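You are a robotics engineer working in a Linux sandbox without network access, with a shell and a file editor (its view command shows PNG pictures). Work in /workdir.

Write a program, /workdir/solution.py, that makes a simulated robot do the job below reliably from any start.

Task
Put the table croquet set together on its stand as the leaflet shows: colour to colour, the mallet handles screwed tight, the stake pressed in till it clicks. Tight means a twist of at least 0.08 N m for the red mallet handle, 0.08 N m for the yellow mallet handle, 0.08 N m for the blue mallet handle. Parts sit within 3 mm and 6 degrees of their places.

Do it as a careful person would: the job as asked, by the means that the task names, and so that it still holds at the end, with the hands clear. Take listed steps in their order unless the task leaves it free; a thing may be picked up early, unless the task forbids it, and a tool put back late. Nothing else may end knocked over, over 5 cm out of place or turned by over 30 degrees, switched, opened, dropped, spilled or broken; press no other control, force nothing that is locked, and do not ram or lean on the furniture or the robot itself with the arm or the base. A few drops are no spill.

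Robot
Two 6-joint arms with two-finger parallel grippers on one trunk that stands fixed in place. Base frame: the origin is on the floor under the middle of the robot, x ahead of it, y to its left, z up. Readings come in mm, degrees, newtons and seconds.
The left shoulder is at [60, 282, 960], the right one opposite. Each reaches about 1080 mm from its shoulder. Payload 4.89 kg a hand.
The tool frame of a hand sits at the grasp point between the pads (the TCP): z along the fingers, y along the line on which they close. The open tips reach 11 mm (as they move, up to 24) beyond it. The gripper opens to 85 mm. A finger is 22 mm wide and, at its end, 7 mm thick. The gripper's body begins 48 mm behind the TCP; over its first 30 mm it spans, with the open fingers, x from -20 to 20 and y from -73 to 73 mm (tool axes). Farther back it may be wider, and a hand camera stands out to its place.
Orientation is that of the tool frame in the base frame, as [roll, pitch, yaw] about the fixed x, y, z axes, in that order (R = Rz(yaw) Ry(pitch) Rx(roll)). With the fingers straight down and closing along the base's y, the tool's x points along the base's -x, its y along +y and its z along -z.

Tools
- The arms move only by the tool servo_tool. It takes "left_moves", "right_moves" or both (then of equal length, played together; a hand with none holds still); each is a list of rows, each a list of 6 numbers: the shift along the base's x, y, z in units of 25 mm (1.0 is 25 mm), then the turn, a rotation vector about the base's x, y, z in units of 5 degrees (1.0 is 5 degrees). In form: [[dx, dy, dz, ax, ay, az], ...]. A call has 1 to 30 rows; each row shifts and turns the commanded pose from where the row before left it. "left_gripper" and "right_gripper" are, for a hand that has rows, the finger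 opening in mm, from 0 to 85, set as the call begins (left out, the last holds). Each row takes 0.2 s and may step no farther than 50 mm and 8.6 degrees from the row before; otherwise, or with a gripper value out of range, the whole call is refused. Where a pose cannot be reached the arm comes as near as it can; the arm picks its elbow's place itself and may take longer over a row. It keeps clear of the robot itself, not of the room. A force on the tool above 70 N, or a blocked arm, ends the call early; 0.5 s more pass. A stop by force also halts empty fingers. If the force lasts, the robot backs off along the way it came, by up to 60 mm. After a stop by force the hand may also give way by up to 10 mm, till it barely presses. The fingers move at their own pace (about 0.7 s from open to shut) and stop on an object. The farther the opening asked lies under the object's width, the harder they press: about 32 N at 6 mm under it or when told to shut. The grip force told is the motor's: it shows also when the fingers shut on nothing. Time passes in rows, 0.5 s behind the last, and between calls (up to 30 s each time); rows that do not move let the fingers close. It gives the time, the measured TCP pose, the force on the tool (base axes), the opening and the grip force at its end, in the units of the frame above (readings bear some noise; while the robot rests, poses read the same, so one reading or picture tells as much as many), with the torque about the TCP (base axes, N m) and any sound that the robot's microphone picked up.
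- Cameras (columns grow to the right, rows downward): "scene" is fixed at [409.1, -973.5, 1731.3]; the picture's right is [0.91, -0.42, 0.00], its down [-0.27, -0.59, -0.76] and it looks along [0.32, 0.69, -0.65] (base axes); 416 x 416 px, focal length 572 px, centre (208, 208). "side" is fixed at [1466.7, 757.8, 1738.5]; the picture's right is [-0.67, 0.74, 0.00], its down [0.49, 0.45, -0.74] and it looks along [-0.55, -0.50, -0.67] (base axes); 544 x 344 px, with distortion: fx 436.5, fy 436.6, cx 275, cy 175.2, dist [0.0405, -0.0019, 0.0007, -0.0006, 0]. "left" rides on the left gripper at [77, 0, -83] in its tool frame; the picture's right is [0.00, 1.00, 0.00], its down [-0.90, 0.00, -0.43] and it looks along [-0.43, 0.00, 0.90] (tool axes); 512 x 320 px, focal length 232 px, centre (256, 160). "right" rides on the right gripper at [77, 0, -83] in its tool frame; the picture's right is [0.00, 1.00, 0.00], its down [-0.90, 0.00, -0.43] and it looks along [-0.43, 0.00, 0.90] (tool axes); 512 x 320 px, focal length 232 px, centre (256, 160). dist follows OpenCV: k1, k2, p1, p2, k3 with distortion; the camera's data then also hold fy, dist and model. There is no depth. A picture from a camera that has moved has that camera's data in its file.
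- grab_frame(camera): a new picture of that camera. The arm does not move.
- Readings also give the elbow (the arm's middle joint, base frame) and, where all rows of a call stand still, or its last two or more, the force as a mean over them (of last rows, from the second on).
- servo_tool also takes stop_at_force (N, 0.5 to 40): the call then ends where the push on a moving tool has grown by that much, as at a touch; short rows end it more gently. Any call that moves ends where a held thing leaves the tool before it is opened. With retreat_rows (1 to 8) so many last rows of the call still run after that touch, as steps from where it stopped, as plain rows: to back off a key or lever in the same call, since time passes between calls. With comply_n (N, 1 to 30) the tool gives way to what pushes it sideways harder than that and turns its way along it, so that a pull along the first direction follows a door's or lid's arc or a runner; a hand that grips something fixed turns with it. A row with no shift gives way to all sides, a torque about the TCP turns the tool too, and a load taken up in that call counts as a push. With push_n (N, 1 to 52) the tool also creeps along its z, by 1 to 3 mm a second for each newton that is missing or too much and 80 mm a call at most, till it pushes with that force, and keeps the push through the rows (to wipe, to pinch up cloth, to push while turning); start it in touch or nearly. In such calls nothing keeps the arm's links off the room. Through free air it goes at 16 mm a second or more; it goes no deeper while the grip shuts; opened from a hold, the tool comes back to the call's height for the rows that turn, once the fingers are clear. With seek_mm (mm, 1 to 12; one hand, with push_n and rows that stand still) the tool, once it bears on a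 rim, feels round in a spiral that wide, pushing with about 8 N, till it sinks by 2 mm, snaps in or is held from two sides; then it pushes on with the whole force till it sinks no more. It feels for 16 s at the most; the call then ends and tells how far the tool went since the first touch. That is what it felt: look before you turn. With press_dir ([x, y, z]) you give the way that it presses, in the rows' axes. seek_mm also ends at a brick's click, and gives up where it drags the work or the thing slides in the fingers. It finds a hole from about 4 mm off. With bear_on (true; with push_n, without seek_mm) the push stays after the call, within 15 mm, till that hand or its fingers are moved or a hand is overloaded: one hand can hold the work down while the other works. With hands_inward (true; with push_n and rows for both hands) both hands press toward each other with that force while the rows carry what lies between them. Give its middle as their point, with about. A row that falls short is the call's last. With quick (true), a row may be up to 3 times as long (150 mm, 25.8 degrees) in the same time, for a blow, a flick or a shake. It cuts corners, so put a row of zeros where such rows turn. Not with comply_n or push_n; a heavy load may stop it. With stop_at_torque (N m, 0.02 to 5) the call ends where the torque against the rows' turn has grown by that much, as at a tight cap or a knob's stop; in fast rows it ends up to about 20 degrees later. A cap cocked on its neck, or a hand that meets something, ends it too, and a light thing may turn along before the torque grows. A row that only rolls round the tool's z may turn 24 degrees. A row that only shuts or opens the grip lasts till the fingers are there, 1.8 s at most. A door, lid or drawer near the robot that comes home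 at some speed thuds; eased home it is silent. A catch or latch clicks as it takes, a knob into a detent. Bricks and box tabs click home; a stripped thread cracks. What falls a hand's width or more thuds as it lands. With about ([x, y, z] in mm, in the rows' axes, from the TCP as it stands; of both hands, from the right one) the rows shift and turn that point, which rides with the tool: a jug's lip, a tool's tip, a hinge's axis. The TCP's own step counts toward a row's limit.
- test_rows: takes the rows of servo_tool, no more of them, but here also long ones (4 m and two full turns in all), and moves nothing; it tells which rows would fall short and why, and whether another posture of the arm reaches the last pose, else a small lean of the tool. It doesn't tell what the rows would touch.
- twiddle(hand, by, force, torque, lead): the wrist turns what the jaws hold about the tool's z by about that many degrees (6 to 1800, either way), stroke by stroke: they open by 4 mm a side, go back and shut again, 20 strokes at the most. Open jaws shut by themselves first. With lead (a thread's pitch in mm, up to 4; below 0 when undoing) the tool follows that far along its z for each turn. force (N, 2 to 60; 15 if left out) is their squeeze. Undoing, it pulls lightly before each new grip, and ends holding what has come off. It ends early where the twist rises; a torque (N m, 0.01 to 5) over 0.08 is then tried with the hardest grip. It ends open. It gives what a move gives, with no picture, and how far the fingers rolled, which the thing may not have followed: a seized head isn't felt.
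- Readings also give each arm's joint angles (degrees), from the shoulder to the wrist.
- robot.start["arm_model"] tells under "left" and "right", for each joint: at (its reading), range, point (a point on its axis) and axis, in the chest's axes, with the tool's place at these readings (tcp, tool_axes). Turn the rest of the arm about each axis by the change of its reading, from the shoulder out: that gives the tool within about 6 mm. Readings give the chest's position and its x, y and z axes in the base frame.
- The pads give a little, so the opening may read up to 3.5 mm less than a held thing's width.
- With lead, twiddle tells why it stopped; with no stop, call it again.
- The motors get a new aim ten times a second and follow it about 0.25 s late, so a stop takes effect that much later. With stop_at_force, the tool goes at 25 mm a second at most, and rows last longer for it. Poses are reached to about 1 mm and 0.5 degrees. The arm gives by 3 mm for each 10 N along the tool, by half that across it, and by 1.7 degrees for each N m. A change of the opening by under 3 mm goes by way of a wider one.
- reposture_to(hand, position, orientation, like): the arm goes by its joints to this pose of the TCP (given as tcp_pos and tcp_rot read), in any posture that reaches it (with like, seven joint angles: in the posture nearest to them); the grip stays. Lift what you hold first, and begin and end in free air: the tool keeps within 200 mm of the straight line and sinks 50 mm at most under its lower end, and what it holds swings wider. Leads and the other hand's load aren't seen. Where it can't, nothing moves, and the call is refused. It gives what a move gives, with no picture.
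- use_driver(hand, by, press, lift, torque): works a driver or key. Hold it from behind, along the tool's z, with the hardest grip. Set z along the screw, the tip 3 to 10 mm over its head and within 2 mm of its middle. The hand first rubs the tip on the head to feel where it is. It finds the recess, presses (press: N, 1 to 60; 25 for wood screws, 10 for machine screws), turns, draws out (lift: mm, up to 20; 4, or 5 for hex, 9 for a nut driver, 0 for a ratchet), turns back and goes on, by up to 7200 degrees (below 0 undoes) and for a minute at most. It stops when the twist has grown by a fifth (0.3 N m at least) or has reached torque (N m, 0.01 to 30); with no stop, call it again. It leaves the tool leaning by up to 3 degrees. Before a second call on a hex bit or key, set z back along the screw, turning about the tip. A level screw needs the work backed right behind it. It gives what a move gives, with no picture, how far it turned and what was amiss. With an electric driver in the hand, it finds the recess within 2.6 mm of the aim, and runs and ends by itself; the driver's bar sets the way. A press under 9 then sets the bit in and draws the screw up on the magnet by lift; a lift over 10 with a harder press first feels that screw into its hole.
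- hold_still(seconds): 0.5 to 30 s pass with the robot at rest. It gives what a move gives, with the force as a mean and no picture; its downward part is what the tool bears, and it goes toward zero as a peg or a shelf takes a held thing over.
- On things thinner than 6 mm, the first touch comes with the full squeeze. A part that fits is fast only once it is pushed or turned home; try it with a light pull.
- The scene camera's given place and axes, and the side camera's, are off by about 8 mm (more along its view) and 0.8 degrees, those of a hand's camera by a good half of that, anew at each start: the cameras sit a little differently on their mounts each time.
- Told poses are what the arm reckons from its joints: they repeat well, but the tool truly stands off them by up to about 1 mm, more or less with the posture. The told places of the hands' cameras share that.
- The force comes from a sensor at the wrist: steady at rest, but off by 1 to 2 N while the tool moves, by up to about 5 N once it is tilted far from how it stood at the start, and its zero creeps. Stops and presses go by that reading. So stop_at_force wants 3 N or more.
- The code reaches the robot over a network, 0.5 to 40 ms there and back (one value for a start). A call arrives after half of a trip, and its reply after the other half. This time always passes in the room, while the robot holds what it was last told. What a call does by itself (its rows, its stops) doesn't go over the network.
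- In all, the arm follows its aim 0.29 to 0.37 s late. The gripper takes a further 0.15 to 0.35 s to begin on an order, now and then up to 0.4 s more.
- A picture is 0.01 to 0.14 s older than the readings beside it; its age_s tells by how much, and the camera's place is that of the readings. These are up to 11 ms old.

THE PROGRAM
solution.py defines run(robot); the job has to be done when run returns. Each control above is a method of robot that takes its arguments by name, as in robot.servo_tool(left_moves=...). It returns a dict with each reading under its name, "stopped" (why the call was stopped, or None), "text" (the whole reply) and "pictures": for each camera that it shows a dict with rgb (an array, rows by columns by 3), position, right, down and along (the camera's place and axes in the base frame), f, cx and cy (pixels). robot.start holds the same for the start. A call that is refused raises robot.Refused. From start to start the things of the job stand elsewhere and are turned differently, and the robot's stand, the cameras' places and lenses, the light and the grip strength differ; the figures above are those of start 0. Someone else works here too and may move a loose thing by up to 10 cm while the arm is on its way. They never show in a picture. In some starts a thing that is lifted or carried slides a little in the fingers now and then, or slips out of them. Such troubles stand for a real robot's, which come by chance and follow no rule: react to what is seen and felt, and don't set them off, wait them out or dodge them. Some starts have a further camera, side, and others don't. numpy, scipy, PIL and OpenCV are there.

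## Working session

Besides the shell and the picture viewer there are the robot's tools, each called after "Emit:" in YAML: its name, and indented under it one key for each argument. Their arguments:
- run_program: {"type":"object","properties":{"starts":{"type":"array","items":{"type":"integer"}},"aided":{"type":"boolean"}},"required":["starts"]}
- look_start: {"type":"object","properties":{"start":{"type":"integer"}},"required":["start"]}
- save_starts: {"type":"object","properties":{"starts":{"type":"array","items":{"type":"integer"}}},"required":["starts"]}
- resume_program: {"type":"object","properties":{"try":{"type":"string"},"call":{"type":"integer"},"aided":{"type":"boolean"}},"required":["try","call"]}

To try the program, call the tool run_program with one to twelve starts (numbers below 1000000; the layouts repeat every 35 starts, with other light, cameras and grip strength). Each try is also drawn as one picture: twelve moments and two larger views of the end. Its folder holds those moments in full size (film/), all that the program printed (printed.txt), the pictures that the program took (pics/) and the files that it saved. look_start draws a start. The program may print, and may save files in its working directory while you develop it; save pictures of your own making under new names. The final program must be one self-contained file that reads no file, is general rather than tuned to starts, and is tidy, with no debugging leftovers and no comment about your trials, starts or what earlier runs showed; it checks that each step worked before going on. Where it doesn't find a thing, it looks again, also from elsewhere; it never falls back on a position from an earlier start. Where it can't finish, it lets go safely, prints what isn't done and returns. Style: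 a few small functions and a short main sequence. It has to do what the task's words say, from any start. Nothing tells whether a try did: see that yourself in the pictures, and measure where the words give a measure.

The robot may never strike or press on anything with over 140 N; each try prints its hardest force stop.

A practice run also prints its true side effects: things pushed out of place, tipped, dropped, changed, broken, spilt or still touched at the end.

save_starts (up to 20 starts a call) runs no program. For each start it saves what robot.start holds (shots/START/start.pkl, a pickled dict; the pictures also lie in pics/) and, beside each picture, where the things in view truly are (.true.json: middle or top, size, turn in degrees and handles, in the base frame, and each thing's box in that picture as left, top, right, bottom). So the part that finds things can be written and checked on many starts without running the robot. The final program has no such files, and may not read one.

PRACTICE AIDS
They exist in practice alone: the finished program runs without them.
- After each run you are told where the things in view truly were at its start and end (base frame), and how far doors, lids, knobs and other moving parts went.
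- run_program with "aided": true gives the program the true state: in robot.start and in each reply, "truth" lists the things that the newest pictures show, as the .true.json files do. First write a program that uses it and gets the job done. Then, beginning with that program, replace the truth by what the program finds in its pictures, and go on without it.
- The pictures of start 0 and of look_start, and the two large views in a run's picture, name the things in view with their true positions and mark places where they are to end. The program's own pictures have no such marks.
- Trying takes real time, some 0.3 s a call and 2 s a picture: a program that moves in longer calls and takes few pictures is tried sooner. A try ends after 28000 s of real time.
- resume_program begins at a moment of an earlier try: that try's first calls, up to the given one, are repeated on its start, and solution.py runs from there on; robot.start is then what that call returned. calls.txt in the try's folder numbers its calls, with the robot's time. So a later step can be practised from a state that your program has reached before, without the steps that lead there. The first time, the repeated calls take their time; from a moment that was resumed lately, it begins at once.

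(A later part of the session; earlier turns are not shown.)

```bash
cd /workdir/dev; cat src/b_vision.py
```

```text
# ------------------------------------------------------------------ seeing

def ramp(value, width):
    return np.clip(0.5 + value / width, 0, 1).astype(np.float32)


def peaks(image, width):
    """How far an image rises in spots and lines that are narrower than a width."""
    return cv2.morphologyEx(image, cv2.MORPH_TOPHAT, np.ones((width, width), np.uint8))


def sample(image, pixels):
    flat = pixels.reshape(-1, 2).astype(np.float32)
    rows = np.vstack([flat, np.zeros((-len(flat) % 512, 2), np.float32)]).reshape(-1, 512, 2)
    values = cv2.remap(image, rows, None, cv2.INTER_LINEAR, borderMode=cv2.BORDER_REPLICATE)
    return values.reshape(-1, *image.shape[2:])[:len(flat)].reshape(pixels.shape[:-1] + image.shape[2:])


def table_grid(pitch):
    """Points on the table top, as rows along x and columns along y."""
    x, y = np.meshgrid(*[np.arange(low, high, pitch) for low, high in WORK_AREA.T], indexing="ij")
    return np.stack([x, y, np.full(x.shape, TABLE)], -1)


class View:
    """A picture of a hand camera, with a map for each paint."""

    def __init__(self, picture, tool, opening, mount, tint=None):
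        self.rgb = cv2.GaussianBlur(picture["rgb"].astype(np.float32), (0, 0), 0.6)
        self.focal, self.centre = picture["f"], np.array([picture["cx"], picture["cy"]]) - 0.5
        told = shift(*picture["position"])
        told[:3, :3] = Rotation.from_matrix(np.array([picture["right"], picture["down"], picture["along"]]).T).as_matrix()
        self.camera, self.tool = told @ mount, tool
        self.open = np.zeros(self.rgb.shape[:2], np.float32)
        self.open[3:-3, 3:-3] = 1
        for block in finger_blocks(opening) + [(0, 0, -60, 20, 70, 12)]:
            self.hide(carried(tool, slab(*block[3:5], 0.1, -block[5], block[5]) + block[:3]))
        light = np.log(self.rgb + 4)
        hue = light[..., :2] - light[..., 1:]
        self.tint = self.table_tint(hue) if tint is None else tint
        a, b = np.moveaxis(np.float32(hue - self.tint), -1, 0)
        wire = int(np.clip(700 / max(self.camera[2, 3] - 830, 1), 2, 6))
        ridge = peaks(light[..., 2], 11)
        ridge -= 0.03 * cv2.medianBlur(np.uint8(100 * ridge.clip(0, 2)), 21)  # a speckled floor has no wires
        white = ramp(ridge - 0.08, 0.2) * ramp(0.25 - abs(b - 0.05), 0.15) * ramp(0.2 - abs(a), 0.15)
        patches = cv2.dilate(cv2.blur(white, (4 * wire + 3,) * 2), np.ones((4 * wire + 3,) * 2, np.uint8))
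        red, blue = a - 0.5 * b, -b - 0.5 * a
        self.paint = {
            "red": ramp(red - 0.5, 0.3),
            "yellow": ramp(b - 0.7 * a - 0.5, 0.3) * ramp(0.5 - a, 0.2),
            "blue": ramp(blue - 0.25, 0.3),
            "red band": np.maximum(ramp(red - 0.5, 0.3), ramp(peaks(red, 7) - 0.17, 0.15)),
            "blue band": np.maximum(ramp(blue - 0.25, 0.3), ramp(peaks(blue, 7) - 0.25, 0.2)),
            "wood": ramp(a - 0.07, 0.15),
            "table": ramp(0.06 - a, 0.1) * ramp(b - 0.05, 0.1) * ramp(light[..., 1] - 3.9, 0.3),
            "pale": ramp(b - 0.3 - 0.3 * a, 0.15) * ramp(0.85 - b, 0.2) * ramp(a - 0.08, 0.1),
            "white": white * ramp(0.55 - patches, 0.1),
            "hole": ramp(peaks(-np.log(self.rgb.max(2) + 4), 29) - 0.3, 0.3)}
        self.blot = {name: cv2.dilate(paint, np.ones((3, 3), np.uint8)) for name, paint in self.paint.items()}

    def table_tint(self, hue):
        """The camera's colour cast, from the green table top."""
        pixels = self.project(table_grid(10).reshape(-1, 3))
        hues = sample(hue, pixels[sample(self.open, pixels) > 0.9])
        green = hues[abs(hues[:, 0] - np.percentile(hues[:, 0], 25)) < 0.05]
        return np.median(green, 0) - (-0.05, 0.18)

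    def project(self, points, camera=None):
        camera = self.camera if camera is None else camera
        local = (points - camera[:3, 3]) @ camera[:3, :3]
        return self.centre + self.focal * local[..., :2] / np.maximum(local[..., 2:], 5)

    def hide(self, points):
        """Leave out the part of the picture that a convex shape covers."""
        corners = cv2.convexHull(np.int32(self.project(points).round()))
        cv2.fillConvexPoly(self.open, corners, 0)
        cv2.polylines(self.open, [corners], True, 0, 2)

    def without(self, parts):
        """This picture with some parts left out."""
        view = copy.copy(self)
        view.open = self.open.copy()
        for part in parts:
            for points, _ in part.pieces:
                view.hide(carried(part.pose, points))
        return view

    def spots(self, paint, height):
        """Points at a height over the work area that show a paint, about 3 mm apart."""
        rows, columns = np.nonzero(self.paint[paint] * self.open > 0.55)
        rays = np.c_[(np.c_[columns, rows] - self.centre) / self.focal, np.ones(len(rows))] @ self.camera[:3, :3].T
        rays = rays[rays[:, 2] < -0.4]
        points = self.camera[:3, 3] + rays * (height - self.camera[2, 3]) / rays[:, 2:]
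        points = points[((points[:, :2] > WORK_AREA[0]) & (points[:, :2] < WORK_AREA[1])).all(1)]
        return points[np.unique((points[:, :2] / 3).round() @ (1000, 1), return_index=True)[1]]

    def outward(self, part, poses):
        """For poses of a round part, the way from its axis to the side that the camera sees."""
        way, axis = self.camera[:3, 3] - part.anchor(poses), poses[:, :3, 2]
        way -= axis * (way * axis).sum(1, keepdims=True)
        return part.girth * way / (norm(way, axis=1, keepdims=True) + 1e-6)

    def edges(self, part, pose, camera, reach):
        """Points of a part's visible outlines with their normals, and how far out the picture has an edge (or nan)."""
        found = [np.zeros((0, 7))]
        covered = np.zeros(self.open.shape, np.float32)
        for points, paint in part.pieces[::-1]:
            if paint == "hole" and pose[:3, 2] @ (camera[:3, 3] - pose[:3, 3]) < 40:
                continue
            points, normals = outline(points, self.project(carried(pose, points), camera))
            pixels = self.project(carried(pose, points), camera)
            seen = sample(self.open, pixels + 2 * normals) * sample(self.open, pixels) - sample(covered, pixels + normals) > 0.9
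            cv2.fillConvexPoly(covered, np.int32(16 * pixels), 1, shift=4)
            if seen.any():
                offset = self.nearest_edge(pixels[seen], normals[seen], paint, reach)
                found.append(np.c_[points[seen], normals[seen], (pixels * normals).sum(1)[seen] + offset, offset])
        return np.vstack(found)

    def nearest_edge(self, pixels, normals, paint, reach):
        """How far along each normal a paint ends in an edge of the picture (or nan)."""
        offsets = np.arange(-reach - 2, reach + 2.1, 0.5)
        across = pixels[:, None] + offsets[:, None] * normals[:, None]
        inside, colour = sample(self.paint[paint], across), sample(self.rgb, across)
        slope = norm(colour[:, 5:-3] - colour[:, 3:-5], axis=2)
        gate = np.maximum(inside[:, :-8], inside[:, 2:-6]) * (1 - 0.7 * inside[:, 8:])
        peak = (slope >= np.roll(slope, 1, 1)) & (slope > np.roll(slope, -1, 1)) & (slope > 5) & (gate > 0.25)
        peak[:, [0, -1]] = False
        merit = peak * gate * np.sqrt(slope) * np.exp(-0.5 * (offsets[4:-4] / reach) ** 2)
        best, each = merit.argmax(1).clip(1, slope.shape[1] - 2), np.arange(len(pixels))
        before, at, after = (slope[each, best + i] for i in (-1, 0, 1))
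        offset = offsets[4:-4][best] + 0.25 * (after - before) / np.maximum(2 * at - before - after, 1e-3)
        return np.where(merit.max(1) > 0, offset, np.nan)


def outline(points, pixels):
    """Evenly spread points on the outline of a convex shape, with its outward normals in the picture."""
    corners = cv2.convexHull(pixels.astype(np.float32), returnPoints=False).ravel()
    following = np.roll(corners, -1)
    sides = pixels[following] - pixels[corners]
    lengths = norm(sides, axis=1) + 1e-9
    starts = np.r_[0, np.cumsum(lengths)]
    along = np.linspace(0, starts[-1], int(np.clip(starts[-1] / 2.5, 8, 200)), endpoint=False)
    k = np.searchsorted(starts, along, "right") - 1
    share = ((along - starts[k]) / lengths[k])[:, None]
    return points[corners[k]] * (1 - share) + points[following[k]] * share, sides[k, ::-1] * (1, -1) / lengths[k, None]


def fit(views, part, pose, pivot, spread, reaches=(9, 5, 2, 2)):
    """Move a part about a pivot till its outlines lie on the pictures' edges.

    spread holds the likely shifts and turns in the pivot's axes; six more free the camera's mount too.
    Gives the pose and the change of the mount."""
    spread = np.r_[spread, np.zeros(12 - len(spread))]
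    free, local = np.eye(12)[spread > 0] * spread, inv(pivot) @ pose

    def unpack(x):
        x = x @ free
        return pivot @ shift(*x[:3]) @ turn(*x[3:6]) @ local, shift(*x[6:9]) @ turn(*x[9:])

    def misses(x):
        pose, mount = unpack(x)
        return np.concatenate([(view.project(carried(pose, e[:, :3]), view.camera @ mount) * e[:, 3:5]).sum(1) - e[:, 5]
                               for view, e in zip(views, edges)])

    x, unit = np.zeros(len(free)), np.eye(len(free))
    for reach in reaches:
        pose, mount = unpack(x)
        edges = [view.edges(part, pose, view.camera @ mount, reach) for view in views]
        edges = [e[np.isfinite(e[:, 6])] for e in edges]
        for _ in range(3):
            miss = misses(x)
            slopes = np.stack([(misses(x + 1e-3 * one) - miss) / 1e-3 for one in unit], 1)
            weighted = 0.4 * slopes.T / (1 + (miss / (0.25 * reach)) ** 2)
            x = x - np.linalg.solve(weighted @ slopes + unit, weighted @ miss + x)
    return unpack(x)


def painted(views, part, poses):
    """For each pose, the share of a part's probes that show their paint; near pictures count more."""
    total, count = np.zeros(len(poses)), np.zeros(len(poses))
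    for view in views:
        points = carried(poses, np.array([point for point, _ in part.probes], float)) + view.outward(part, poses)[:, None]
        weight = np.minimum(1, 480 / norm(points[:, 0] - view.camera[:3, 3], axis=1)) ** 4
        for pixels, (_, paint) in zip(view.project(points).swapaxes(0, 1), part.probes):
            seen = weight * sample(view.open, pixels)
            total += seen * sample(view.blot[paint], pixels)
            count += seen
    return total / np.maximum(count, min(0.4 * len(part.probes), 5))


def match(views, part, pose):
    """How well a part at a pose agrees with the pictures, from 0 to 1."""
    offsets = np.concatenate([view.edges(part, pose, view.camera, 2)[:, 6] for view in views])
    return np.nansum(np.exp(-0.5 * offsets ** 2)) / max(len(offsets), 12) * painted(views, part, pose[None])[0]


def likeliest(views, part, poses):
    """The pose that matches best and its score. The first stands unless another is clearly better."""
    scores = np.array([match(views, part, pose) for pose in poses])
    best = scores.argmax() if scores.max() > scores[0] + 0.07 else 0
    return poses[best], scores[best]


def refine(views, part, pose):
    """The pose of a free part and its score, from a rough pose. It most likely lies or stands level."""
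    pivot = shift(*part.anchor(pose))
    if part.kind in ("stand", "ball"):
        return likeliest(views, part, [fit(views, part, pose, pivot, (8, 8, 0, 0, 0, 4) if part.kind == "stand" else (8, 8, 3, 0, 0, 0))[0]])
    axis = pose[:3, abs(pose[2, :3]).argmax()]
    tilt = np.cross(axis * np.sign(axis[2]), UP)
    level = pivot @ turn(*tilt / (norm(tilt) + 1e-9) * np.degrees(np.arcsin(norm(tilt)))) @ inv(pivot) @ pose
    if part.kind != "head" and pose[2, 2] > 0.9:
        return likeliest(views, part, [fit(views, part, level, pivot, (6, 6, 0, 0.4, 0.4, 8))[0]])
    poses = [fit(views, part, level, pivot, (6, 6, 3, 0.3, 0.3, 8))[0], fit(views, part, pose, pivot, (6, 6, 4, 8, 8, 8))[0]]
    return likeliest(views, part, poses)


def over(stand, points, margin=0):
    return (abs(carried(inv(stand), points)[..., :2]) < np.add((135, 77.5), margin)).all(-1)


def guesses(views, part, stand, count=6):
    """Rough poses at which a part's probes show their paints, the best first and apart from each other."""
    anchor, paint = part.probes[0]
    poses = [np.zeros((0, 4, 4))]
    for view, (attitude, height, yaws) in itertools.product(views, part.rests):
        spots = view.spots(paint, TABLE + height)
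        if stand is not None:
            raised = view.spots(paint, TABLE + height + 18)
            spots = np.vstack([spots[~over(stand, spots)], raised[over(stand, raised)]])
        if len(spots):
            spots = spots[::1 + len(spots) * yaws // 25000]
            turned = np.tile(spins(yaws) @ attitude @ shift(*-np.array(anchor)), (len(spots), 1, 1))
            turned[:, :3, 3] += np.repeat(spots, yaws, 0)
            turned[:, :3, 3] -= view.outward(part, turned)
            poses.append(turned[np.argsort(-painted([view], part, turned))[:600]])
    poses = np.concatenate(poses)
    if not len(poses):
        return
    merit, middles = painted(views, part, poses), part.centre(poses)
    for _ in range(count):
        best = merit.argmax()
        if merit[best] < 0.45:
            return
        yield poses[best]
        merit[norm(middles - middles[best], axis=1) < 14] = 0
```

```bash
cd /workdir/dev; cat src/c_motion.py
```

```text
# ------------------------------------------------------------------ moving

class Arm:
    """One arm with its hand and camera. Both arms share the latest readings."""

    def __init__(self, robot, readings, side):
        self.robot, self.readings, self.side = robot, readings, side
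        self.sign = 1 if side == "left" else -1
        self.base = np.array([60, 420 * self.sign, 960.0])
        self.home = shift(660, 460 * self.sign, 1090) @ DOWN
        self.mount, self.tint, self.calibrated = np.eye(4), None, False
        self.load = None    # the part in the fingers and the tool's pose in its frame

    @property
    def pose(self):
        pose = shift(*self.readings[f"{self.side}_tcp_pos"])
        pose[:3, :3] = Rotation.from_euler("xyz", self.readings[f"{self.side}_tcp_rot"], degrees=True).as_matrix()
        return pose

    @property
    def opening(self):
        return self.readings[f"{self.side}_opening"]

    def call(self, control, **arguments):
        try:
            reply = getattr(self.robot, control)(**arguments)
        except self.robot.Refused as refusal:
            raise Trouble(f"{control} was refused: {refusal}") from None
        self.readings.update(reply)
        return reply

    def view(self):
        picture = self.call("grab_frame", camera=self.side)["pictures"][self.side]
        view = View(picture, self.pose, self.opening, self.mount, self.tint)
        self.tint = view.tint
        return view

    def rows(self, rows, opening=None, **options):
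        if opening is not None:
            options[f"{self.side}_gripper"] = float(np.clip(opening, 0, 85))
        return self.call("servo_tool", **{f"{self.side}_moves": [list(map(float, row)) for row in rows]}, **options)

    def grip(self, opening):
        self.rows([np.zeros(6)], opening)

    def follow(self, poses, opening=None, **options):
        """Pass through poses, a row for each. Gives the last reply."""
        for first in range(0, len(poses), 29):
            way = [self.pose, *poses[first:first + 29]]
            steps = [step(a, b) for a, b in zip(way, way[1:])]
            reply = self.rows([np.r_[d / 25, w / 5] for d, w in steps] + [np.zeros(6)], opening, **options)
            opening = None
            if self.load and self.opening < self.load[0].width - 8:
                self.load = None
                raise Trouble("it slipped out of the fingers")
            if reply["stopped"]:
                break
        return reply

    def line(self, goal, pace=20, **options):
        """Go straight to a pose, by rows of at most pace mm."""
        start = self.pose
        d, w = step(start, goal)
        count = int(max(norm(d) / pace, norm(w) / 6)) + 1
        return self.follow([shift(*start[:3, 3] + d * s) @ turn(*w * s) @ shift(*-start[:3, 3]) @ start
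                            for s in np.arange(1, count + 1) / count], **options)

    def settle(self, goal, within=0.6):
        """Go straight to a pose and take out what the arm is off by."""
        for _ in range(3):
            d, w = step(self.pose, goal)
            if norm(d) < within and norm(w) < 0.6:
                return
            self.line(goal)

    def wrist(self, poses):
        """For tool poses: the arm's heading and the axis across it, the wrist's middle and the wrist link's way."""
        middle = poses[:, :3, 3] - 242 * poses[:, :3, 2]
        x, y = (middle - self.base)[:, :2].T
        heading = np.arctan2(y, x) + self.sign * np.arcsin(133 / np.maximum(np.hypot(x, y), 134))
        across = np.c_[-np.sin(heading), np.cos(heading), np.zeros(len(poses))]
        link = np.cross(poses[:, :3, 2], across)
        return heading, across, middle, link / (norm(link, axis=1, keepdims=True) + 1e-9)

    def strain(self, poses):
        """How near tool poses are to the arm's limits: 0 is easy, 1 or more cannot be done."""
        _, across, middle, link = self.wrist(poses)
        stretch = norm(middle - 100 * link + 133 * self.sign * across - self.base, axis=1)
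        roll, sideways = angle(-poses[:, :3, 0], link), abs((poses[:, :3, 2] * across).sum(1))
        return np.max([(stretch - 770) / 40, (380 - stretch) / 60, (roll - 135) / 33, (sideways - 0.6) / 0.3], 0).clip(0)

    def links(self, poses):
        """Spheres along the wrist, the forearm and the upper arm, for each tool pose."""
        _, across, middle, link = self.wrist(poses)
        inward = -133 * self.sign * across
        bend = middle - 100 * link
        way = bend - inward - self.base
        stretch = norm(way, axis=1, keepdims=True)
        along = np.minimum((425 ** 2 - 392 ** 2 + stretch ** 2) / (2 * stretch), 425)
        elbow = self.base + (along * way + np.sqrt(425 ** 2 - along ** 2) * np.cross(way, across)) / stretch
        chain = ((middle, bend, 52), (bend, bend - inward, 52), (bend - inward, elbow, 50), (elbow + inward, self.base + inward, 65))
        return np.stack([np.c_[a + (b - a) * s, np.full(len(a), r)] for a, b, r in chain for s in np.linspace(0, 1, 5)], 1)

    def unfold(self, pose):
        """A pose as position, lean and yaw, the yaw such that it changes smoothly within the wrist's range."""
        heading, _, _, link = self.wrist(pose[None])
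        axis = np.cross(-UP, pose[:3, 2])
        lean = axis / (norm(axis) + 1e-9) * angle(-UP, pose[:3, 2])
        level = turn(*-lean) @ pose @ DOWN
        roll = np.arctan2(link[0] @ pose[:3, 1], -link[0] @ pose[:3, 0])
        near = np.degrees(heading[0] - roll)
        yaw = near + (np.degrees(np.arctan2(level[1, 0], level[0, 0])) - near + 180) % 360 - 180
        return np.r_[pose[:3, 3], lean[:2], yaw]


def fold(points):
    """The poses for rows of position, lean and yaw."""
    zero = np.zeros((len(points), 1))
    rotation = Rotation.from_rotvec(np.c_[points[:, 3:5], zero], degrees=True) * Rotation.from_euler("z", points[:, 5:], degrees=True)
    poses = np.tile(np.eye(4), (len(points), 1, 1))
    poses[:, :3, :3], poses[:, :3, 3] = rotation.as_matrix(), points[:, :3]
    return poses @ DOWN


def extent(change):
    """How many path samples a change of position, lean and yaw takes."""
    return np.maximum(norm(change[..., :3], axis=-1) / 12, norm(change[..., 3:], axis=-1) / 3.5)


def between(*points):
    """Path samples along straight lines through some points, without the first."""
    return np.vstack([np.linspace(a, b, int(extent(b - a)) + 2)[1:] for a, b in zip(points, points[1:])])


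class Bench:
    """The arms and what is known about the things on the table."""

    def __init__(self, robot):
        readings = dict(robot.start)
        self.left, self.right = self.arms = [Arm(robot, readings, side) for side in ("left", "right")]
        self.stand, self.parts = make_stand(), make_parts()
        self.room = None    # for each cell of the table, how far off the nearest thing or edge is
        self.walls = np.array([950.0, 625.0])   # where the leaflet and the furniture to the left may begin
        self.random = np.random.default_rng(0)

    def other(self, arm):
        return self.left if arm is self.right else self.right

    def holder(self):
        return next((arm for arm in self.arms if arm.load), None)

    def known(self):
        return [part for part in self.parts if part.pose is not None]

    def seat(self, part):
        return self.stand.pose @ part.seat

    def set_stand(self, pose):
        for part in self.parts:
            if part.mounted:
                part.pose = pose @ inv(self.stand.pose) @ part.pose
        self.stand.pose = pose

    def clearance(self, arm, poses, opening, ignore=(), floor=TABLE + 35, laden=True):
        """For tool poses, how far the arm and its load stay from everything else."""
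        spheres = beads(finger_blocks(opening) + HAND_BLOCKS)
        if arm.load and laden:
            part, hold = arm.load
            load = beads(part.blocks)
            spheres = np.vstack([spheres, np.c_[carried(inv(hold), load[:, :3]), load[:, 3]]])
            ignore = [*ignore, part]
        links = arm.links(poses)
        points = np.concatenate([carried(poses, spheres[:, :3]), links[..., :3]], 1)
        radii = np.r_[spheres[:, 3], links[0, :, 3]]
        x, y, z = np.moveaxis(points, -1, 0)
        walls = np.maximum(np.minimum(self.walls[0] + 0.45 * (z - TABLE) - x, self.walls[1] - y), z - 1005)
        gaps = np.minimum(walls, radii + 4 * (z - radii - floor))
        for thing in [self.stand, *self.known()]:
            if thing.pose is not None and thing not in ignore:
                local = carried(inv(thing.pose), points)
                for block in thing.blocks:
                    corner = min(*block[3:], {"stand": 1, "head": 4}.get(thing.kind, 16))
                    outside = (abs(local - block[:3]) - block[3:] + corner).clip(0)
                    gaps = np.minimum(gaps, np.sqrt((outside ** 2).sum(-1)) - corner)
        return (gaps - radii).min(1)

    def apart(self, arm, poses):
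        """For tool poses, how far the two arms stay from each other."""
        def spheres(arm, poses):
            hand = np.concatenate([carried(poses, np.array([[15, 0, -50.0], [20, 0, -130]])), np.full((len(poses), 2, 1), 90)], 2)
            return np.concatenate([hand, arm.links(poses)], 1)
        mine, its = spheres(arm, poses)[:, :, None], spheres(self.other(arm), self.other(arm).pose[None])
        return (norm(mine[..., :3] - its[..., :3], axis=-1) - mine[..., 3] - its[..., 3]).min((1, 2))

    def route(self, arm, goal, opening):
        """Path samples to a pose that keep clear of everything: straight, over the top or round about."""
        start, end = arm.unfold(arm.pose), arm.unfold(goal)
        ends = fold(np.array([start, end]))
        slack = self.clearance(arm, ends, opening) - 1
        limit, spacing = max(1, arm.strain(ends).max() + 0.02), min(20, self.apart(arm, ends).min() - 5)

        def fine(points):
            poses = fold(points)
            need = np.min([slack[i] + 2 * extent(points - point) for i, point in enumerate((start, end))], 0).clip(max=14)
            good = (arm.strain(poses) < limit) & (self.apart(arm, poses) > spacing)
            if good.any():
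                good[good] = self.clearance(arm, poses[good], opening) >= need[good]
            return good

        if fine(between(start, end)).all():
            return between(start, end)
        for scale in (0.4, 0.7, 1, 1.5):
            vias = np.repeat([[start, end]], 80, 0)
            vias[..., :3] += scale * self.random.normal((-30, 0, 90), (70, 70, 50), (80, 2, 3))
            vias[..., 3:] += self.random.random((80, 2, 1)) ** 2 * (vias[:, ::-1, 3:] - vias[..., 3:])
            vias = vias[fine(vias.reshape(-1, 6)).reshape(-1, 2).all(1)]
            for via in sorted(vias, key=lambda via: extent(np.diff([start, *via, end], axis=0)).sum())[:25]:
                path = between(start, *via, end)
                if fine(path[::4]).all() and fine(path).all():
                    return path
        raise Trouble("there is no clear way for the arm")

    def travel(self, arm, goal, opening=None):
        """Take a hand to a pose through free air, the other arm out of the way."""
        if norm(goal[:3, 3] - arm.home[:3, 3]) > 1 and self.apart(arm, fold(between(arm.unfold(arm.pose), arm.unfold(goal)))).min() < 100:
            self.park(self.other(arm))
        if opening is not None and opening < arm.opening - 3:
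            arm.grip(opening)
        path = self.route(arm, goal, max(arm.opening, opening or 0))
        reply = arm.follow(fold(path)[::-2][::-1], opening if opening and opening > arm.opening + 3 else None)
        if reply["stopped"] or norm(step(arm.pose, goal)[0]) > 10:
            raise Trouble(f"the {arm.side} arm did not get there ({reply['stopped']})")

    def park(self, arm):
        if norm(step(arm.pose, arm.home)[0]) > 10:
            self.travel(arm, arm.home)

    def viewpoint(self, arm, point, distance, yaw=0):
        """A clear pose from which the camera sees a point, near to a distance and to a yaw from the arm's heading."""
        heading = np.degrees(np.arctan2(*(point - arm.base)[1::-1]))
        options = np.array(list(itertools.product(range(-150, 151, 15), (0, 40, 80, 130), (0, 15, 30), (0, 50, 100))))
        poses = np.array([shift(*point) @ turn(z=heading) @ shift(-back) @ turn(y=-lean) @ turn(z=roll) @ DOWN
                          @ shift(0.33 * (distance + far) - 77, 0, 83 - 0.94 * (distance + far))
                          for roll, far, lean, back in options])
        strain = arm.strain(poses)
        cost = abs(options - (yaw, 0, 0, 0)) @ (0.1, 0.04, 0.15, 0.05) + 3 * strain + 100 * (strain > 0.9)
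        best = np.argsort(cost)[:120]
        clear = self.clearance(arm, poses[best], arm.opening) > 18
        if cost[best[clear.argmax()]] > 100 or not clear.any():
            raise Trouble("there is no place to look from")
        return poses[best[clear.argmax()]]

    def look(self, arm, point, distance, yaw=0):
        self.travel(arm, self.viewpoint(arm, point, distance, yaw))
        return arm.view()

    def nearest_arm(self, point):
        return min(self.arms, key=lambda arm: norm(point - arm.base))
```

```bash
cd /workdir/dev; cat src/d_find.py
```

```text
# ------------------------------------------------------------------ finding things

POSTS = {"left": ((720, 100), (800, 300), (720, 480)), "right": ((720, -100), (820, -300), (720, -450))}
SURE = 0.4


def scan(bench, offset):
    """For each free arm, pictures of its half of the table from above."""
    return {arm: [photograph(bench, arm, shift(*np.add(post, offset), 1090) @ DOWN) for post in POSTS[arm.side]]
            for arm in bench.arms if not arm.load}


def photograph(bench, arm, pose):
    bench.travel(arm, pose, opening=0)
    return arm.view()


def search(views, part, stand=None):
    """The best pose at which pictures show a part, and its score."""
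    found = [(None, 0)]
    for guess in guesses(views, part, stand):
        point = part.anchor(guess)[None]
        far = [norm(view.camera[:3, 3] - point) + 1000 * (1 - sample(view.open, view.project(point))[0]) for view in views]
        found.append(refine([view for view, distance in zip(views, far) if distance < 1.75 * min(far)], part, guess))
    return max(found, key=lambda option: option[1])


def calibrate(bench, arm, far):
    """Find how a hand's camera sits on its mount, from far and near pictures of the stand."""
    stand = bench.stand
    near = [bench.look(arm, stand.pose[:3, 3], 270, yaw) for yaw in (-75, 75)]
    pose, change = fit(far + near, stand, stand.pose, stand.pose, (9, 9, 0, 0, 0, 3, 5, 5, 7, 0.7, 0.7, 0.7), (14, 8, 4, 2, 2))
    for view in far + near:
        view.camera = view.camera @ change
    if min(match([view], stand, pose) for view in far[:1] + near) < 0.55:
        raise Trouble("the pictures of the stand disagree")
    arm.mount, arm.calibrated, stand.pose = change, True, pose


def survey(bench, wanted):
    """Find the stand and the loose parts; look again from elsewhere while a wanted one is missing."""
    loose = [] if bench.holder() else [part for part in bench.parts if not part.mounted]
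    for offset in ((0, 0), (-50, 70), (40, -70)):
        pictures = scan(bench, offset)
        views = sum(pictures.values(), [])
        pose, score = max((search(far[:1], bench.stand) for far in pictures.values()), key=lambda found: found[1])
        if score < SURE:
            continue
        bench.set_stand(pose)
        for arm, far in pictures.items():
            if not arm.calibrated:
                calibrate(bench, arm, far)
        find_parts(bench, views, loose)
        if all(part.pose is not None for part in wanted):
            return
    if bench.stand.pose is None:
        raise Trouble("the stand was not found")


def find_parts(bench, views, loose):
    """Find loose parts, the big ones first, leaving out of the pictures what is explained already."""
    bench.room = free_room(bench, views)
    for part in loose:
        part.pose = None
    views = [view.without(bench.known()) for view in views]
    for part in sorted(loose, key=lambda part: part.kind in ("ball", "stake", "hoop")):
        pose, score = search(views, part, bench.stand.pose)
        if score > SURE:
            part.pose = pose
            bench.walls = np.maximum(bench.walls, part.centre()[:2] + (40, 70))
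            views = [view.without([part]) for view in views]
    hoops = [part for part in loose if part.kind == "hoop"]
    poses = sorted((hoop.pose for hoop in hoops), key=lambda pose: 1e9 if pose is None else norm(step(pose, bench.stand.pose)[0]))
    for hoop, pose in zip(hoops, poses):
        hoop.pose = pose


def free_room(bench, views):
    """For each 5 mm cell of the table, the distance to the nearest thing or edge, the stand aside."""
    grid = table_grid(5)
    free = np.max([sample(view.paint["table"] * view.open, view.project(grid)) for view in views], 0) > 0.5
    free |= over(bench.stand.pose, grid, 12)
    free = cv2.morphologyEx(np.uint8(free), cv2.MORPH_CLOSE, np.ones((2, 2), np.uint8))
    return 5 * cv2.distanceTransform(np.pad(free, 1), cv2.DIST_L2, 5)[1:-1, 1:-1]


def see_stand(bench, view):
    """Take the stand's place from a close picture."""
    pose, score = refine([view.without(bench.known())], bench.stand, bench.stand.pose)
    if score < SURE:
        raise Trouble("the stand is not where it was")
    bench.set_stand(pose)


def see_loose(bench, view, part):
    """Take a loose part's place from a close picture."""
    pose, score = refine([view], part, part.pose)
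    if score < 0.6:
        view = view.without([other for other in bench.known() if other is not part])
        pose, score = max((pose, score), search([view], part, bench.stand.pose), key=lambda option: option[1])
    if score < SURE:
        raise Trouble("it is not where it was")
    part.pose = pose


def see_load(arm, view):
    """Take from a picture how a part sits between the fingers. Most likely it has not slid."""
    part, hold = arm.load
    pinch, pose = view.tool @ shift(z=10), view.tool @ inv(hold)
    turns = {"ball": np.zeros(3), "hoop": np.array([0.3, 1, 3])}.get(part.kind, np.array([0.3, 1, 0.7]))
    poses = [fit([view], part, pose, pinch, (1, 0.4, 1, *turns), (4, 2, 2))[0]]
    for slid, swung in itertools.product((0, 9), (0, -8, 8) if turns.any() else (0,)):
        start = pinch @ shift(z=slid) @ turn(y=swung) @ inv(pinch) @ pose
        poses.append(fit([view], part, start, pinch, (2, 0.4, 4, *turns * (1, 4, 2)), (10, 5, 2, 2))[0])
    part.pose, score = likeliest([view], part, poses)
    if score < 0.3:
        raise Trouble("it cannot be made out between the fingers")
    arm.load = part, inv(part.pose) @ view.tool


def in_seat(bench, views, part):
    """The pose and score of a part in its seat, moved only as the seat lets it."""
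    snug = (0.5, 0.5, 0.5, 0.3, 0.3, 0.5)
    ways = {"handle": [(shift(z=-9), snug, 3), (shift(), (0.5, 0.5, 1, 2, 2, 0), 12)],
            "hoop": [(turn(x=lean), (0.5, 0.5, 0.5, 4, 0.5, 0.5), 5) for lean in (0, -5, 5)],
            "stake": [(shift(), snug, 3), (shift(z=8), (0.5, 0.5, 3, 1, 1, 0), 6)]}.get(part.kind, [(shift(), snug, 2)])
    seat = bench.seat(part)
    views = [view.without([other for other in bench.known() if other is not part and
                           norm(other.centre() - view.camera[:3, 3]) < norm(part.centre(seat) - view.camera[:3, 3])]) for view in views]
    return likeliest(views, part, [fit(views, part, seat @ start, seat, spread, (reach, 2, 2))[0] for start, spread, reach in ways])
```

```bash
cd /workdir/dev; cat src/e_job.py
```

```text
# ------------------------------------------------------------------ taking and placing

LIFT, BACK = 45, 70
PLAY = {"hoop": 4, "stand": 12}                 # how much wider than a part the fingers let go
SINK = {"head": (1.5, 8), "ball": (1, 5), "handle": (-2, 4), "hoop": (9, 4), "stake": (-4, 20)}    # end height and force


def best_tool(bench, arm, part, pose, hold, opening, twins):
    """The cheapest way to have a hold on a part at a pose, as cost and twin."""
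    tools = pose @ twins @ hold
    stages = np.stack([tools, shift(z=LIFT) @ tools, tools @ shift(z=-BACK / 2), tools @ shift(z=-BACK)], 1)
    strain = arm.strain(stages.reshape(-1, 4, 4)).reshape(-1, 4).max(1)
    cost = 8 * strain + angle(tools[:, :3, 2], -UP) / 7 + angle(-tools[:, :3, 0], arm.wrist(tools)[3]) / 40
    cost[strain >= 1] = np.inf
    floor = TABLE + 20 if part is bench.stand else min(carried(pose, points)[:, 2].min() for points, _ in part.pieces)
    usable = np.isfinite(cost)
    if usable.any():
        gap = bench.clearance(arm, stages[usable].reshape(-1, 4, 4), opening, [part], np.clip(floor, TABLE, TABLE + 20), False)
        gap = gap.reshape(-1, 4).min(1)
        cost[usable] += np.where(gap > 0, 1.5 * (10 - gap).clip(0), np.inf)
    return cost.min(), twins[cost.argmin()]


def plan(bench, part, goal):
    """The arm, the hold and the finger opening with which a part can be taken and then put at a goal."""
    best = (np.inf,)
    arms = [arm for arm in bench.arms if not arm.load]
    for (hold, width, cost), arm, play in itertools.product(sorted(part.grips, key=lambda grip: grip[2]), arms, (18, 8)):
        cost += (18 - play) / 2 + norm(part.centre() - arm.base) / 50 - 12
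        if cost < best[0]:
            taking, twin = best_tool(bench, arm, part, part.pose, hold, width + play, part.twins)
            if cost + taking < best[0]:
                cost += taking + best_tool(bench, arm, part, goal, hold, width + PLAY.get(part.kind, 8), part.twins)[0]
                best = min(best, (cost, arm, twin @ hold, width, width + play), key=lambda option: option[0])
    if not np.isfinite(best[0]):
        raise Trouble("no grip both takes and places it")
    return best[1:]


def grasp(bench, part, goal):
    """Close the fingers of a suitable hand on a part. Gives the arm and its hold."""
    arm, hold, width, opening = plan(bench, part, goal)
    for _ in range(3):
        bench.travel(arm, part.pose @ hold @ shift(z=-BACK), opening)
        see_part(bench, arm.view(), part)
        if norm(step(arm.pose @ shift(z=BACK), part.pose @ hold)[0]) < 8:
            break
    tool = part.pose @ hold
    arm.line(tool @ shift(z=-40))
    stopped = arm.line(tool, stop_at_force=6)["stopped"] and norm(step(arm.pose, tool)[0]) > 4
    if not stopped:
        arm.grip(0)
    if stopped or not width - 5 < arm.opening < width + 3:
        withdraw(arm, opening)
        raise Trouble("the fingers met something on the way" if stopped else "the fingers did not close on it")
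    part.width = width
    return arm, inv(part.pose) @ arm.pose


def withdraw(arm, opening):
    """Let go and draw the hand straight back."""
    arm.load = None
    arm.grip(opening)
    arm.line(arm.pose @ shift(z=-BACK))


def pick(bench, part, goal):
    arm, hold = grasp(bench, part, goal)
    arm.load = part, hold
    arm.line(shift(z=LIFT) @ arm.pose, pace=10)
    return arm


def line_up(bench, arm, part):
    """Bring a held part right over its seat, looking at both. Gives the tool's pose at the seat."""
    cost, twin = best_tool(bench, arm, part, bench.seat(part), arm.load[1], part.width + PLAY.get(part.kind, 8), part.twins)
    if not np.isfinite(cost):
        raise Trouble("its place cannot be reached with this hold")
    arm.load = part, twin @ arm.load[1]
    bench.travel(arm, shift(z=LIFT) @ bench.seat(part) @ arm.load[1])
    for look in range(4):
        view = arm.view()
        see_load(arm, view)
        see_stand(bench, view)
        tool = bench.seat(part) @ arm.load[1]
        arm.settle(shift(z=22) @ tool)
        if look and norm(step(view.tool, shift(z=22) @ tool)[0]) < 2.5:
            break
    return tool


def place(bench, arm, part):
    """Lower a held part into its seat, let go and check it. Gives the reply of the lowering."""
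    height, force = SINK[part.kind]
    tool = line_up(bench, arm, part)
    reply = arm.line(shift(z=height) @ tool, pace=4, stop_at_force=force)
    if arm.pose[2, 3] - tool[2, 3] > max(height, 0) + (9 if part.kind == "stake" else 2.5):
        arm.line(shift(z=LIFT) @ tool)
        raise Trouble("it did not go in")
    withdraw(arm, part.width + PLAY.get(part.kind, 8))
    part.pose, part.mounted = bench.seat(part), True
    check(bench, arm.view(), part)
    return reply


def check(bench, view, part):
    """Make sure from a close picture that a part sits in its place."""
    see_part(bench, view, part)
    seen = part.pose
    see_stand(bench, view)
    part.pose = seen
    part.mounted = seated(bench, part)
    if not part.mounted:
        raise Trouble("it does not sit in its place")


# ------------------------------------------------------------------ the stand

def overreach(bench, part, stands):
    """For poses of the stand, the strain of a part's arm with the hand upright over the part's seat."""
    arm = bench.holder() or bench.nearest_arm(part.centre())
    hold = min(part.grips, key=lambda grip: grip[2])[0]
    twins = spins(1 if part.kind == "hoop" else 2)      # over a hoop the camera has to be away from the handles
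    return np.min([arm.strain(stands @ shift(z=LIFT) @ part.seat @ twin @ hold) for twin in twins], 0)


def slides(bench, part):
    """Free ways to slide the stand so that the seats come within reach, the best first."""
    moves = np.array(list(itertools.product(range(-180, 41, 15), range(-180, 181, 15), range(-45, 46, 9))), float)
    ways = np.array([[shift(*move[:2] * share) @ bench.stand.pose @ turn(z=move[2] * share) for move in moves] for share in (0.25, 0.5, 0.75, 1)])
    strain = {other: overreach(bench, other, ways[-1]) for other in bench.parts if not other.done and other.pose is not None}
    alike = np.max([value for other, value in strain.items() if other.kind == part.kind], 0)
    cost = 200 * (strain[part] - 0.5).clip(0) + 100 * (alike - 0.3).clip(0) + 40 * (np.max(list(strain.values()), 0) - 0.3).clip(0)
    cost += abs(moves) @ (0.1, 0.1, 0.25)
    rim = np.array([(u, v, 0) for u in np.linspace(-135, 135, 19) for v in np.linspace(-77, 77, 11)])
    free = (sample(bench.room, (carried(ways, rim)[..., 1::-1] - WORK_AREA[0, ::-1]) / 5) > 7).all((0, 2))
    return [ways[:, i] for i in np.argsort(cost) if free[i] and strain[part][i] < overreach(bench, part, bench.stand.pose[None])[0] - 0.2]


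def bring_stand_near(bench, part):
    """Slide the stand over the table where a part's seat is beyond the arm's reach."""
    if overreach(bench, part, bench.stand.pose[None])[0] < 0.7:
        return
    survey(bench, [part])
    for way in slides(bench, part)[:1]:
        arm, hold = grasp(bench, bench.stand, way[-1])
        for pose in way:
            stopped = arm.line(pose @ hold, pace=6, stop_at_force=25)["stopped"]
            if stopped:
                break
        bench.set_stand(arm.pose @ inv(hold))
        withdraw(arm, bench.stand.width + PLAY["stand"])
        see_stand(bench, arm.view())


# ------------------------------------------------------------------ finishing

def hover(bench, part, hold, opening, twins):
    """Bring a hand over a part on the stand and look at it. Gives the arm and the hold that suits it."""
    options = [(*best_tool(bench, arm, part, bench.seat(part), hold, opening, twins), arm) for arm in bench.arms]
    cost, twin, arm = min(options, key=lambda option: option[0] + 5 * (norm(option[2].pose[:3, 3] - part.centre()) > 250))
    if not np.isfinite(cost):
        raise Trouble("no hand can get at it")
    bench.travel(arm, bench.seat(part) @ twin @ hold @ shift(z=-BACK), opening)
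    check(bench, arm.view(), part)
    return arm, twin @ hold


def screw_tight(bench, part):
    """Turn a handle home till the twist has risen well over what is asked."""
    arm, hold = hover(bench, part, shift(z=196) @ DOWN, 34, spins(24))
    arm.line(shift(z=misplacement(bench, part)[0][2]) @ bench.seat(part) @ hold, stop_at_force=6)
    for _ in range(4):
        stopped = arm.call("twiddle", hand=arm.side, by=720, force=20, lead=3, torque=0.13)["stopped"]
        if stopped:
            break
    withdraw(arm, 34)
    check(bench, arm.view(), part)
    twist = re.search(r"([\d.]+) N m", stopped or "")
    if not (float(twist[1]) >= 0.1 if twist else "torque asked" in (stopped or "")) or misplacement(bench, part)[0][2] > -4.5:
        raise Trouble(f"it is not screwed home ({stopped})")


def straighten(bench, part):
    """Nudge the top of a hoop that leans in its sockets."""
    for _ in range(4):
        lean = (inv(bench.seat(part)) @ part.pose)[1, 2]
        if abs(lean) < np.sin(np.radians(3.6)):
            return
        arm, hold = hover(bench, part, shift(z=84) @ DOWN, 24, spins(2))
        seat = bench.seat(part)
        arm.line(seat @ hold, stop_at_force=4)
        arm.line(seat @ shift(y=-12 * np.sign(lean)) @ hold, pace=2)
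        arm.line(seat @ hold)
        withdraw(arm, 24)
        check(bench, arm.view(), part)
    raise Trouble("it still leans")


def press_home(bench, part):
    """Press on the stake's top with closed fingers till it clicks or sits at its depth."""
    top = shift(z=108 + 24)
    arm, hold = hover(bench, part, top @ DOWN, 0, spins(24))
    seat = bench.seat(part)
    reply = arm.line(shift(z=-12) @ seat @ hold, pace=4, stop_at_force=20)
    arm.line(seat @ hold @ shift(z=-BACK))
    check(bench, arm.view(), part)
    if "snap" not in reply["text"] and misplacement(bench, part)[0][2] > 2:
        raise Trouble("it did not click")


# ------------------------------------------------------------------ the job

def install(bench, part):
    """Bring one part from wherever it is to its finished state."""
    if part.pose is None:
        raise Trouble("it was not found")
    clicked = False
    part.mounted = part.mounted or (not bench.holder() and seated(bench, part))
    bring_stand_near(bench, part)
    if not part.mounted:
        arm = bench.holder() or pick(bench, part, bench.seat(part))
        clicked = "snap" in place(bench, arm, part)["text"]
    if part.kind == "handle":
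        screw_tight(bench, part)
    elif part.kind == "hoop":
        straighten(bench, part)
    elif part.kind == "stake" and not clicked:
        press_home(bench, part)
    part.done = True


def persist(bench, part, tries=6):
    """Install a part, taking a fresh look at the table after each failure."""
    for attempt in range(tries):
        try:
            if attempt or bench.room is None:
                survey(bench, [part] if attempt else bench.parts)
            return install(bench, part)
        except Trouble as trouble:
            print(f"{part.name}: {trouble}")


def run(robot):
    bench = Bench(robot)
    for part in bench.parts:
        persist(bench, part)
    for arm in bench.arms:
        bench.park(arm)
    print("Not done:", [part.name for part in bench.parts if not part.done])
```

```bash
cd /workdir/dev; cat build.py sub.py tail_log.py tail_job.py lg.sh t_log.py truth.py
```

```text
import sys,glob
src=''.join(open(f).read() for f in sorted(glob.glob('/workdir/dev/src/*.py')))
for t in sys.argv[1:]: src+='\n\n'+open('/workdir/dev/'+t).read()
compile(src,'solution.py','exec')
open('/workdir/solution.py','w').write(src); print(src.count('\n'),'lines')
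def sub(f,a,b):
    p='/workdir/dev/src/'+f; s=open(p).read(); assert s.count(a)==1,(f,a,s.count(a)); open(p,'w').write(s.replace(a,b))
def block(f,start,end,new):
    p='/workdir/dev/src/'+f; s=open(p).read(); i=s.index(start); j=s.index(end,i+1) if end else len(s); open(p,'w').write(s[:i]+new+s[j:])
# ---- DEV logging
import pickle as _pk, time as _time, traceback as _tb
np.set_printoptions(suppress=True, precision=1, linewidth=220)
_LOG = dict(views=[], notes=[]); _F = open('dev.log', 'w', buffering=1); _T0 = _time.time()
def note(*a): print(*a, file=_F)
class Spy:
    def __init__(s, robot): s.robot, s.start, s.Refused, s.n, s.truth = robot, robot.start, robot.Refused, 0, robot.start.get('truth')
    def __getattr__(s, name):
        def call(**kw):
            s.n += 1
            try: r = getattr(s.robot, name)(**kw)
            except s.robot.Refused as e: note('   REFUSED', name, e); raise
            h = kw.get('hand') or kw.get('camera') or ('left' if 'left_moves' in kw else 'right')
            if name == 'grab_frame':
                s.truth = r.get('truth'); note(f'   #{s.n} pic {len(_LOG["views"])} {h}')
            else:
                opt = {k: (len(v) if 'moves' in k else round(v, 2) if isinstance(v, float) else v) for k, v in kw.items() if k != 'hand'}
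                extra = [l[:200] for l in r['text'].split('\n') if l and not l.startswith(('t:', 'left_', 'right_', 'chest', 'left joints', 'right joints'))]
                note(f'   #{s.n} t{r["t"]:.0f}', '' if name == 'servo_tool' else name, *[f'{k}={v}'.replace('left_', 'L').replace('right_', 'R') for k, v in opt.items()], '->', r[h + '_tcp_pos'], [round(x) for x in r[h + '_tcp_rot']], 'F', r[h + '_force'], 'o', r[h + '_opening'], *extra)
            return r
        return call
_view = Arm.view
def _logged_view(self):
    v = _view(self)
    pic = self.readings['pictures'][self.side]
    v.index = len(_LOG['views'])
    _LOG['views'].append(dict(pic={k: pic[k] for k in ('rgb', 'position', 'right', 'down', 'along', 'f', 'cx', 'cy')}, tool=self.pose, opening=self.opening, mount=self.mount, tint=self.tint, side=self.side,
                              truth=self.robot.truth, load=self.load and (self.load[0].name, self.load[1]), poses={p.name: p.pose for p in [_B[0].stand, *_B[0].parts]}))
    return v
Arm.view = _logged_view
_B = []
_init = Bench.__init__
def _bench_init(self, robot): _init(self, robot); _B.append(self)
Bench.__init__ = _bench_init
def logged(main):
    def run(robot):
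        try: main(Spy(robot))
        except Exception: note(_tb.format_exc()); print(_tb.format_exc()[-600:])
        finally:
            note('real time', round(_time.time() - _T0), 'cpu', round(_time.process_time()))
            _LOG['mounts'] = {a.side: a.mount for a in _B[0].arms}
            _pk.dump(_LOG, open('log.pkl', 'wb'))
    return run
def _tname(part): return {'ball': part.name.replace('ball', 'croquet ball'), 'hoop': 'wire hoop', 'stake': 'striped stake', 'stand': 'croquet stand'}.get(part.kind, part.name)
def _err(part):
    if part.pose is None: return 'NONE'
    T = _B[0].left.robot.truth; c = part.centre() + (0, 0, 8 * (part.kind == 'stand')); C = [t for t in T or [] if t['name'] == _tname(part)]
    tilt = round(float(angle(part.pose[:3, 2], UP)), 1)
    if not C: return f'at {c} tilt {tilt}'
    t = min(C, key=lambda t: norm(c - t['centre'])); yaw = (np.degrees(np.arctan2(part.pose[1, 0], part.pose[0, 0])) - t['yaw'] + 90) % 180 - 90
    return f'at {c} err {c - t["centre"]} tilt {tilt}/{t["tilt"]}' + (f' dyaw {yaw:.1f}' if part.kind in ('head', 'hoop', 'stand') else '')
_scores = []
_match = match
def match(views, part, pose):
    s = _match(views, part, pose); _scores.append(round(float(s), 2)); return s
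def _wrap(name, after):
    f = globals()[name]
    def g(*a, **k):
        _scores.clear(); t = _time.process_time()
        try: r = f(*a, **k)
        except Trouble as e: note(name, 'TROUBLE', e, _scores[-8:]); raise
        s = after(r, *a)
        if s: note(name, s, f'[{_time.process_time() - t:.1f}s]' if _time.process_time() - t > 1 else '')
        return r
    globals()[name] = g
_wrap('see_stand', lambda r, b, v: f'{_scores} {_err(b.stand)}')
_wrap('see_part', lambda r, b, v, p: p is not b.stand and f'{p.name} {_scores} {_err(p)}')
_wrap('see_load', lambda r, a, v: f'{_scores} {_err(a.load[0])} hold {a.load[1][:3, 3]}')
_wrap('search', lambda r, v, p: f'{p.name} {_scores} ' + ('' if r[0] is None else str(p.centre(r[0]))))
_wrap('calibrate', lambda r, b, a, f: f'{a.side} {_scores} {a.mount[:3, 3]} {step(np.eye(4), a.mount)[1].round(2).tolist()}')
_wrap('plan', lambda r, b, p, g: f'{p.name} {r[0].side} hold {r[1][:3, 3]} z {r[1][:3, 2].round(2).tolist()} w {r[2]} o {r[3]}')
_wrap('slides', lambda r, b, p: f'{len(r)} {[step(b.stand.pose, w[-1]) for w in r[:1]]}')
_wrap('seated', lambda r, b, p: (r or p.mounted) and f'{p.name} {r} {misplacement(b, p)[0]} {misplacement(b, p)[1]:.1f}')
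_install = install
def install(bench, part):
    note('=====', part.name)
    try: _install(bench, part)
    except Trouble as e: note('FAILED', part.name, e); raise
run = logged(run)
#!/bin/bash
# lg.sh run from to [all]
f=$(ls /workdir/runs/$1/dev.log)
sed 's/np.float64//g; s/array//g; s/mallet //; s/  */ /g; s/\[ /[/g; s/, /,/g' $f | awk -v a="$2" -v n="$3" -v all="$4" 'index($0,a){on=1} on&&(all!=""||$0!~/^ #/||$0~/pic|stop|heard|twiddle/){print; if(++c>=n)exit}' | cut -c1-${W:-170}
import sys,time,pickle,glob
import numpy as np
np.set_printoptions(suppress=True,precision=1,linewidth=200,legacy='1.25')
exec(''.join(open(f).read() for f in sorted(glob.glob('/workdir/dev/src/*.py'))))
from mont import mont
def load(run): return pickle.load(open(glob.glob(f'/workdir/runs/{run}/log.pkl')[0],'rb'))
def getview(L,i,final=False):
    v=L['views'][i]; return View(v['pic'],v['tool'],v['opening'],L['mounts'][v['side']] if final else v['mount'],v['tint'])
def draw(v,items,scale=2,dim=True):
    im=v.rgb*(0.6+0.4*v.open[...,None]) if dim else v.rgb.copy()
    im=cv2.resize(im.clip(0,255).astype(np.uint8),None,fx=scale,fy=scale,interpolation=cv2.INTER_CUBIC)
    for part,pose in items:
        for P,_ in part.pieces:
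            h=cv2.convexHull(v.project(carried(pose,P)).astype(np.float32)); cv2.polylines(im,[np.int32(((h+.5)*scale-.5).clip(-2000,4000)*16)],True,(255,0,255),1,cv2.LINE_AA,4)
    return im
def paints(v):
    P=v.paint; im=np.zeros(v.rgb.shape)
    for k,c in dict(table=(0,70,0),wood=(60,30,0),pale=(200,140,100),red=(255,0,0),yellow=(255,255,0),blue=(0,60,255),white=(255,255,255)).items():
        m=P[k][...,None]; im=im*(1-m)+m*c
    return im.astype(np.uint8)
def alltruth(L,idx=None):
    d={}
    for i,v in enumerate(L['views']):
        if idx is None or i in idx:
            for t in v['truth'] or []: d[(t['name'],tuple(t['centre']))]=t
    return list(d.values())
def tname(part): return {'ball':part.name.replace('ball','croquet ball'),'hoop':'wire hoop','stake':'striped stake','stand':'croquet stand'}.get(part.kind,part.name)
def terr(part,pose,T):
    c=part.centre(pose)+(0,0,8*(part.kind=='stand')); C=[t for t in T if t['name']==tname(part)]
    if not C: return None,None
    t=min(C,key=lambda t:norm(c-t['centre'])); return c-t['centre'],t
PARTS={p.name:p for p in [make_stand(),*make_parts()]}
def crop(v,items,point,r=70,scale=3,h=None):
    c=v.project(np.array([point],float))[0]; h=h or r; x,y=int(np.clip(c[0],r,512-r)),int(np.clip(c[1],h,320-h))
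    return draw(v,items,scale,False)[scale*(y-h):scale*(y+h),scale*(x-r):scale*(x+r)]
import json,glob,pickle
def truth(s):
    d={}
    for f in sorted(glob.glob(f'/workdir/shots/{s%35}/pics/*.true.json')):
        for t in json.load(open(f))['things']:
            d[(t['name'],tuple(t['centre']))]=t
    return [t for k,t in sorted(d.items())]
def start(s): return pickle.load(open(f'/workdir/shots/{s}/start.pkl','rb'))
```

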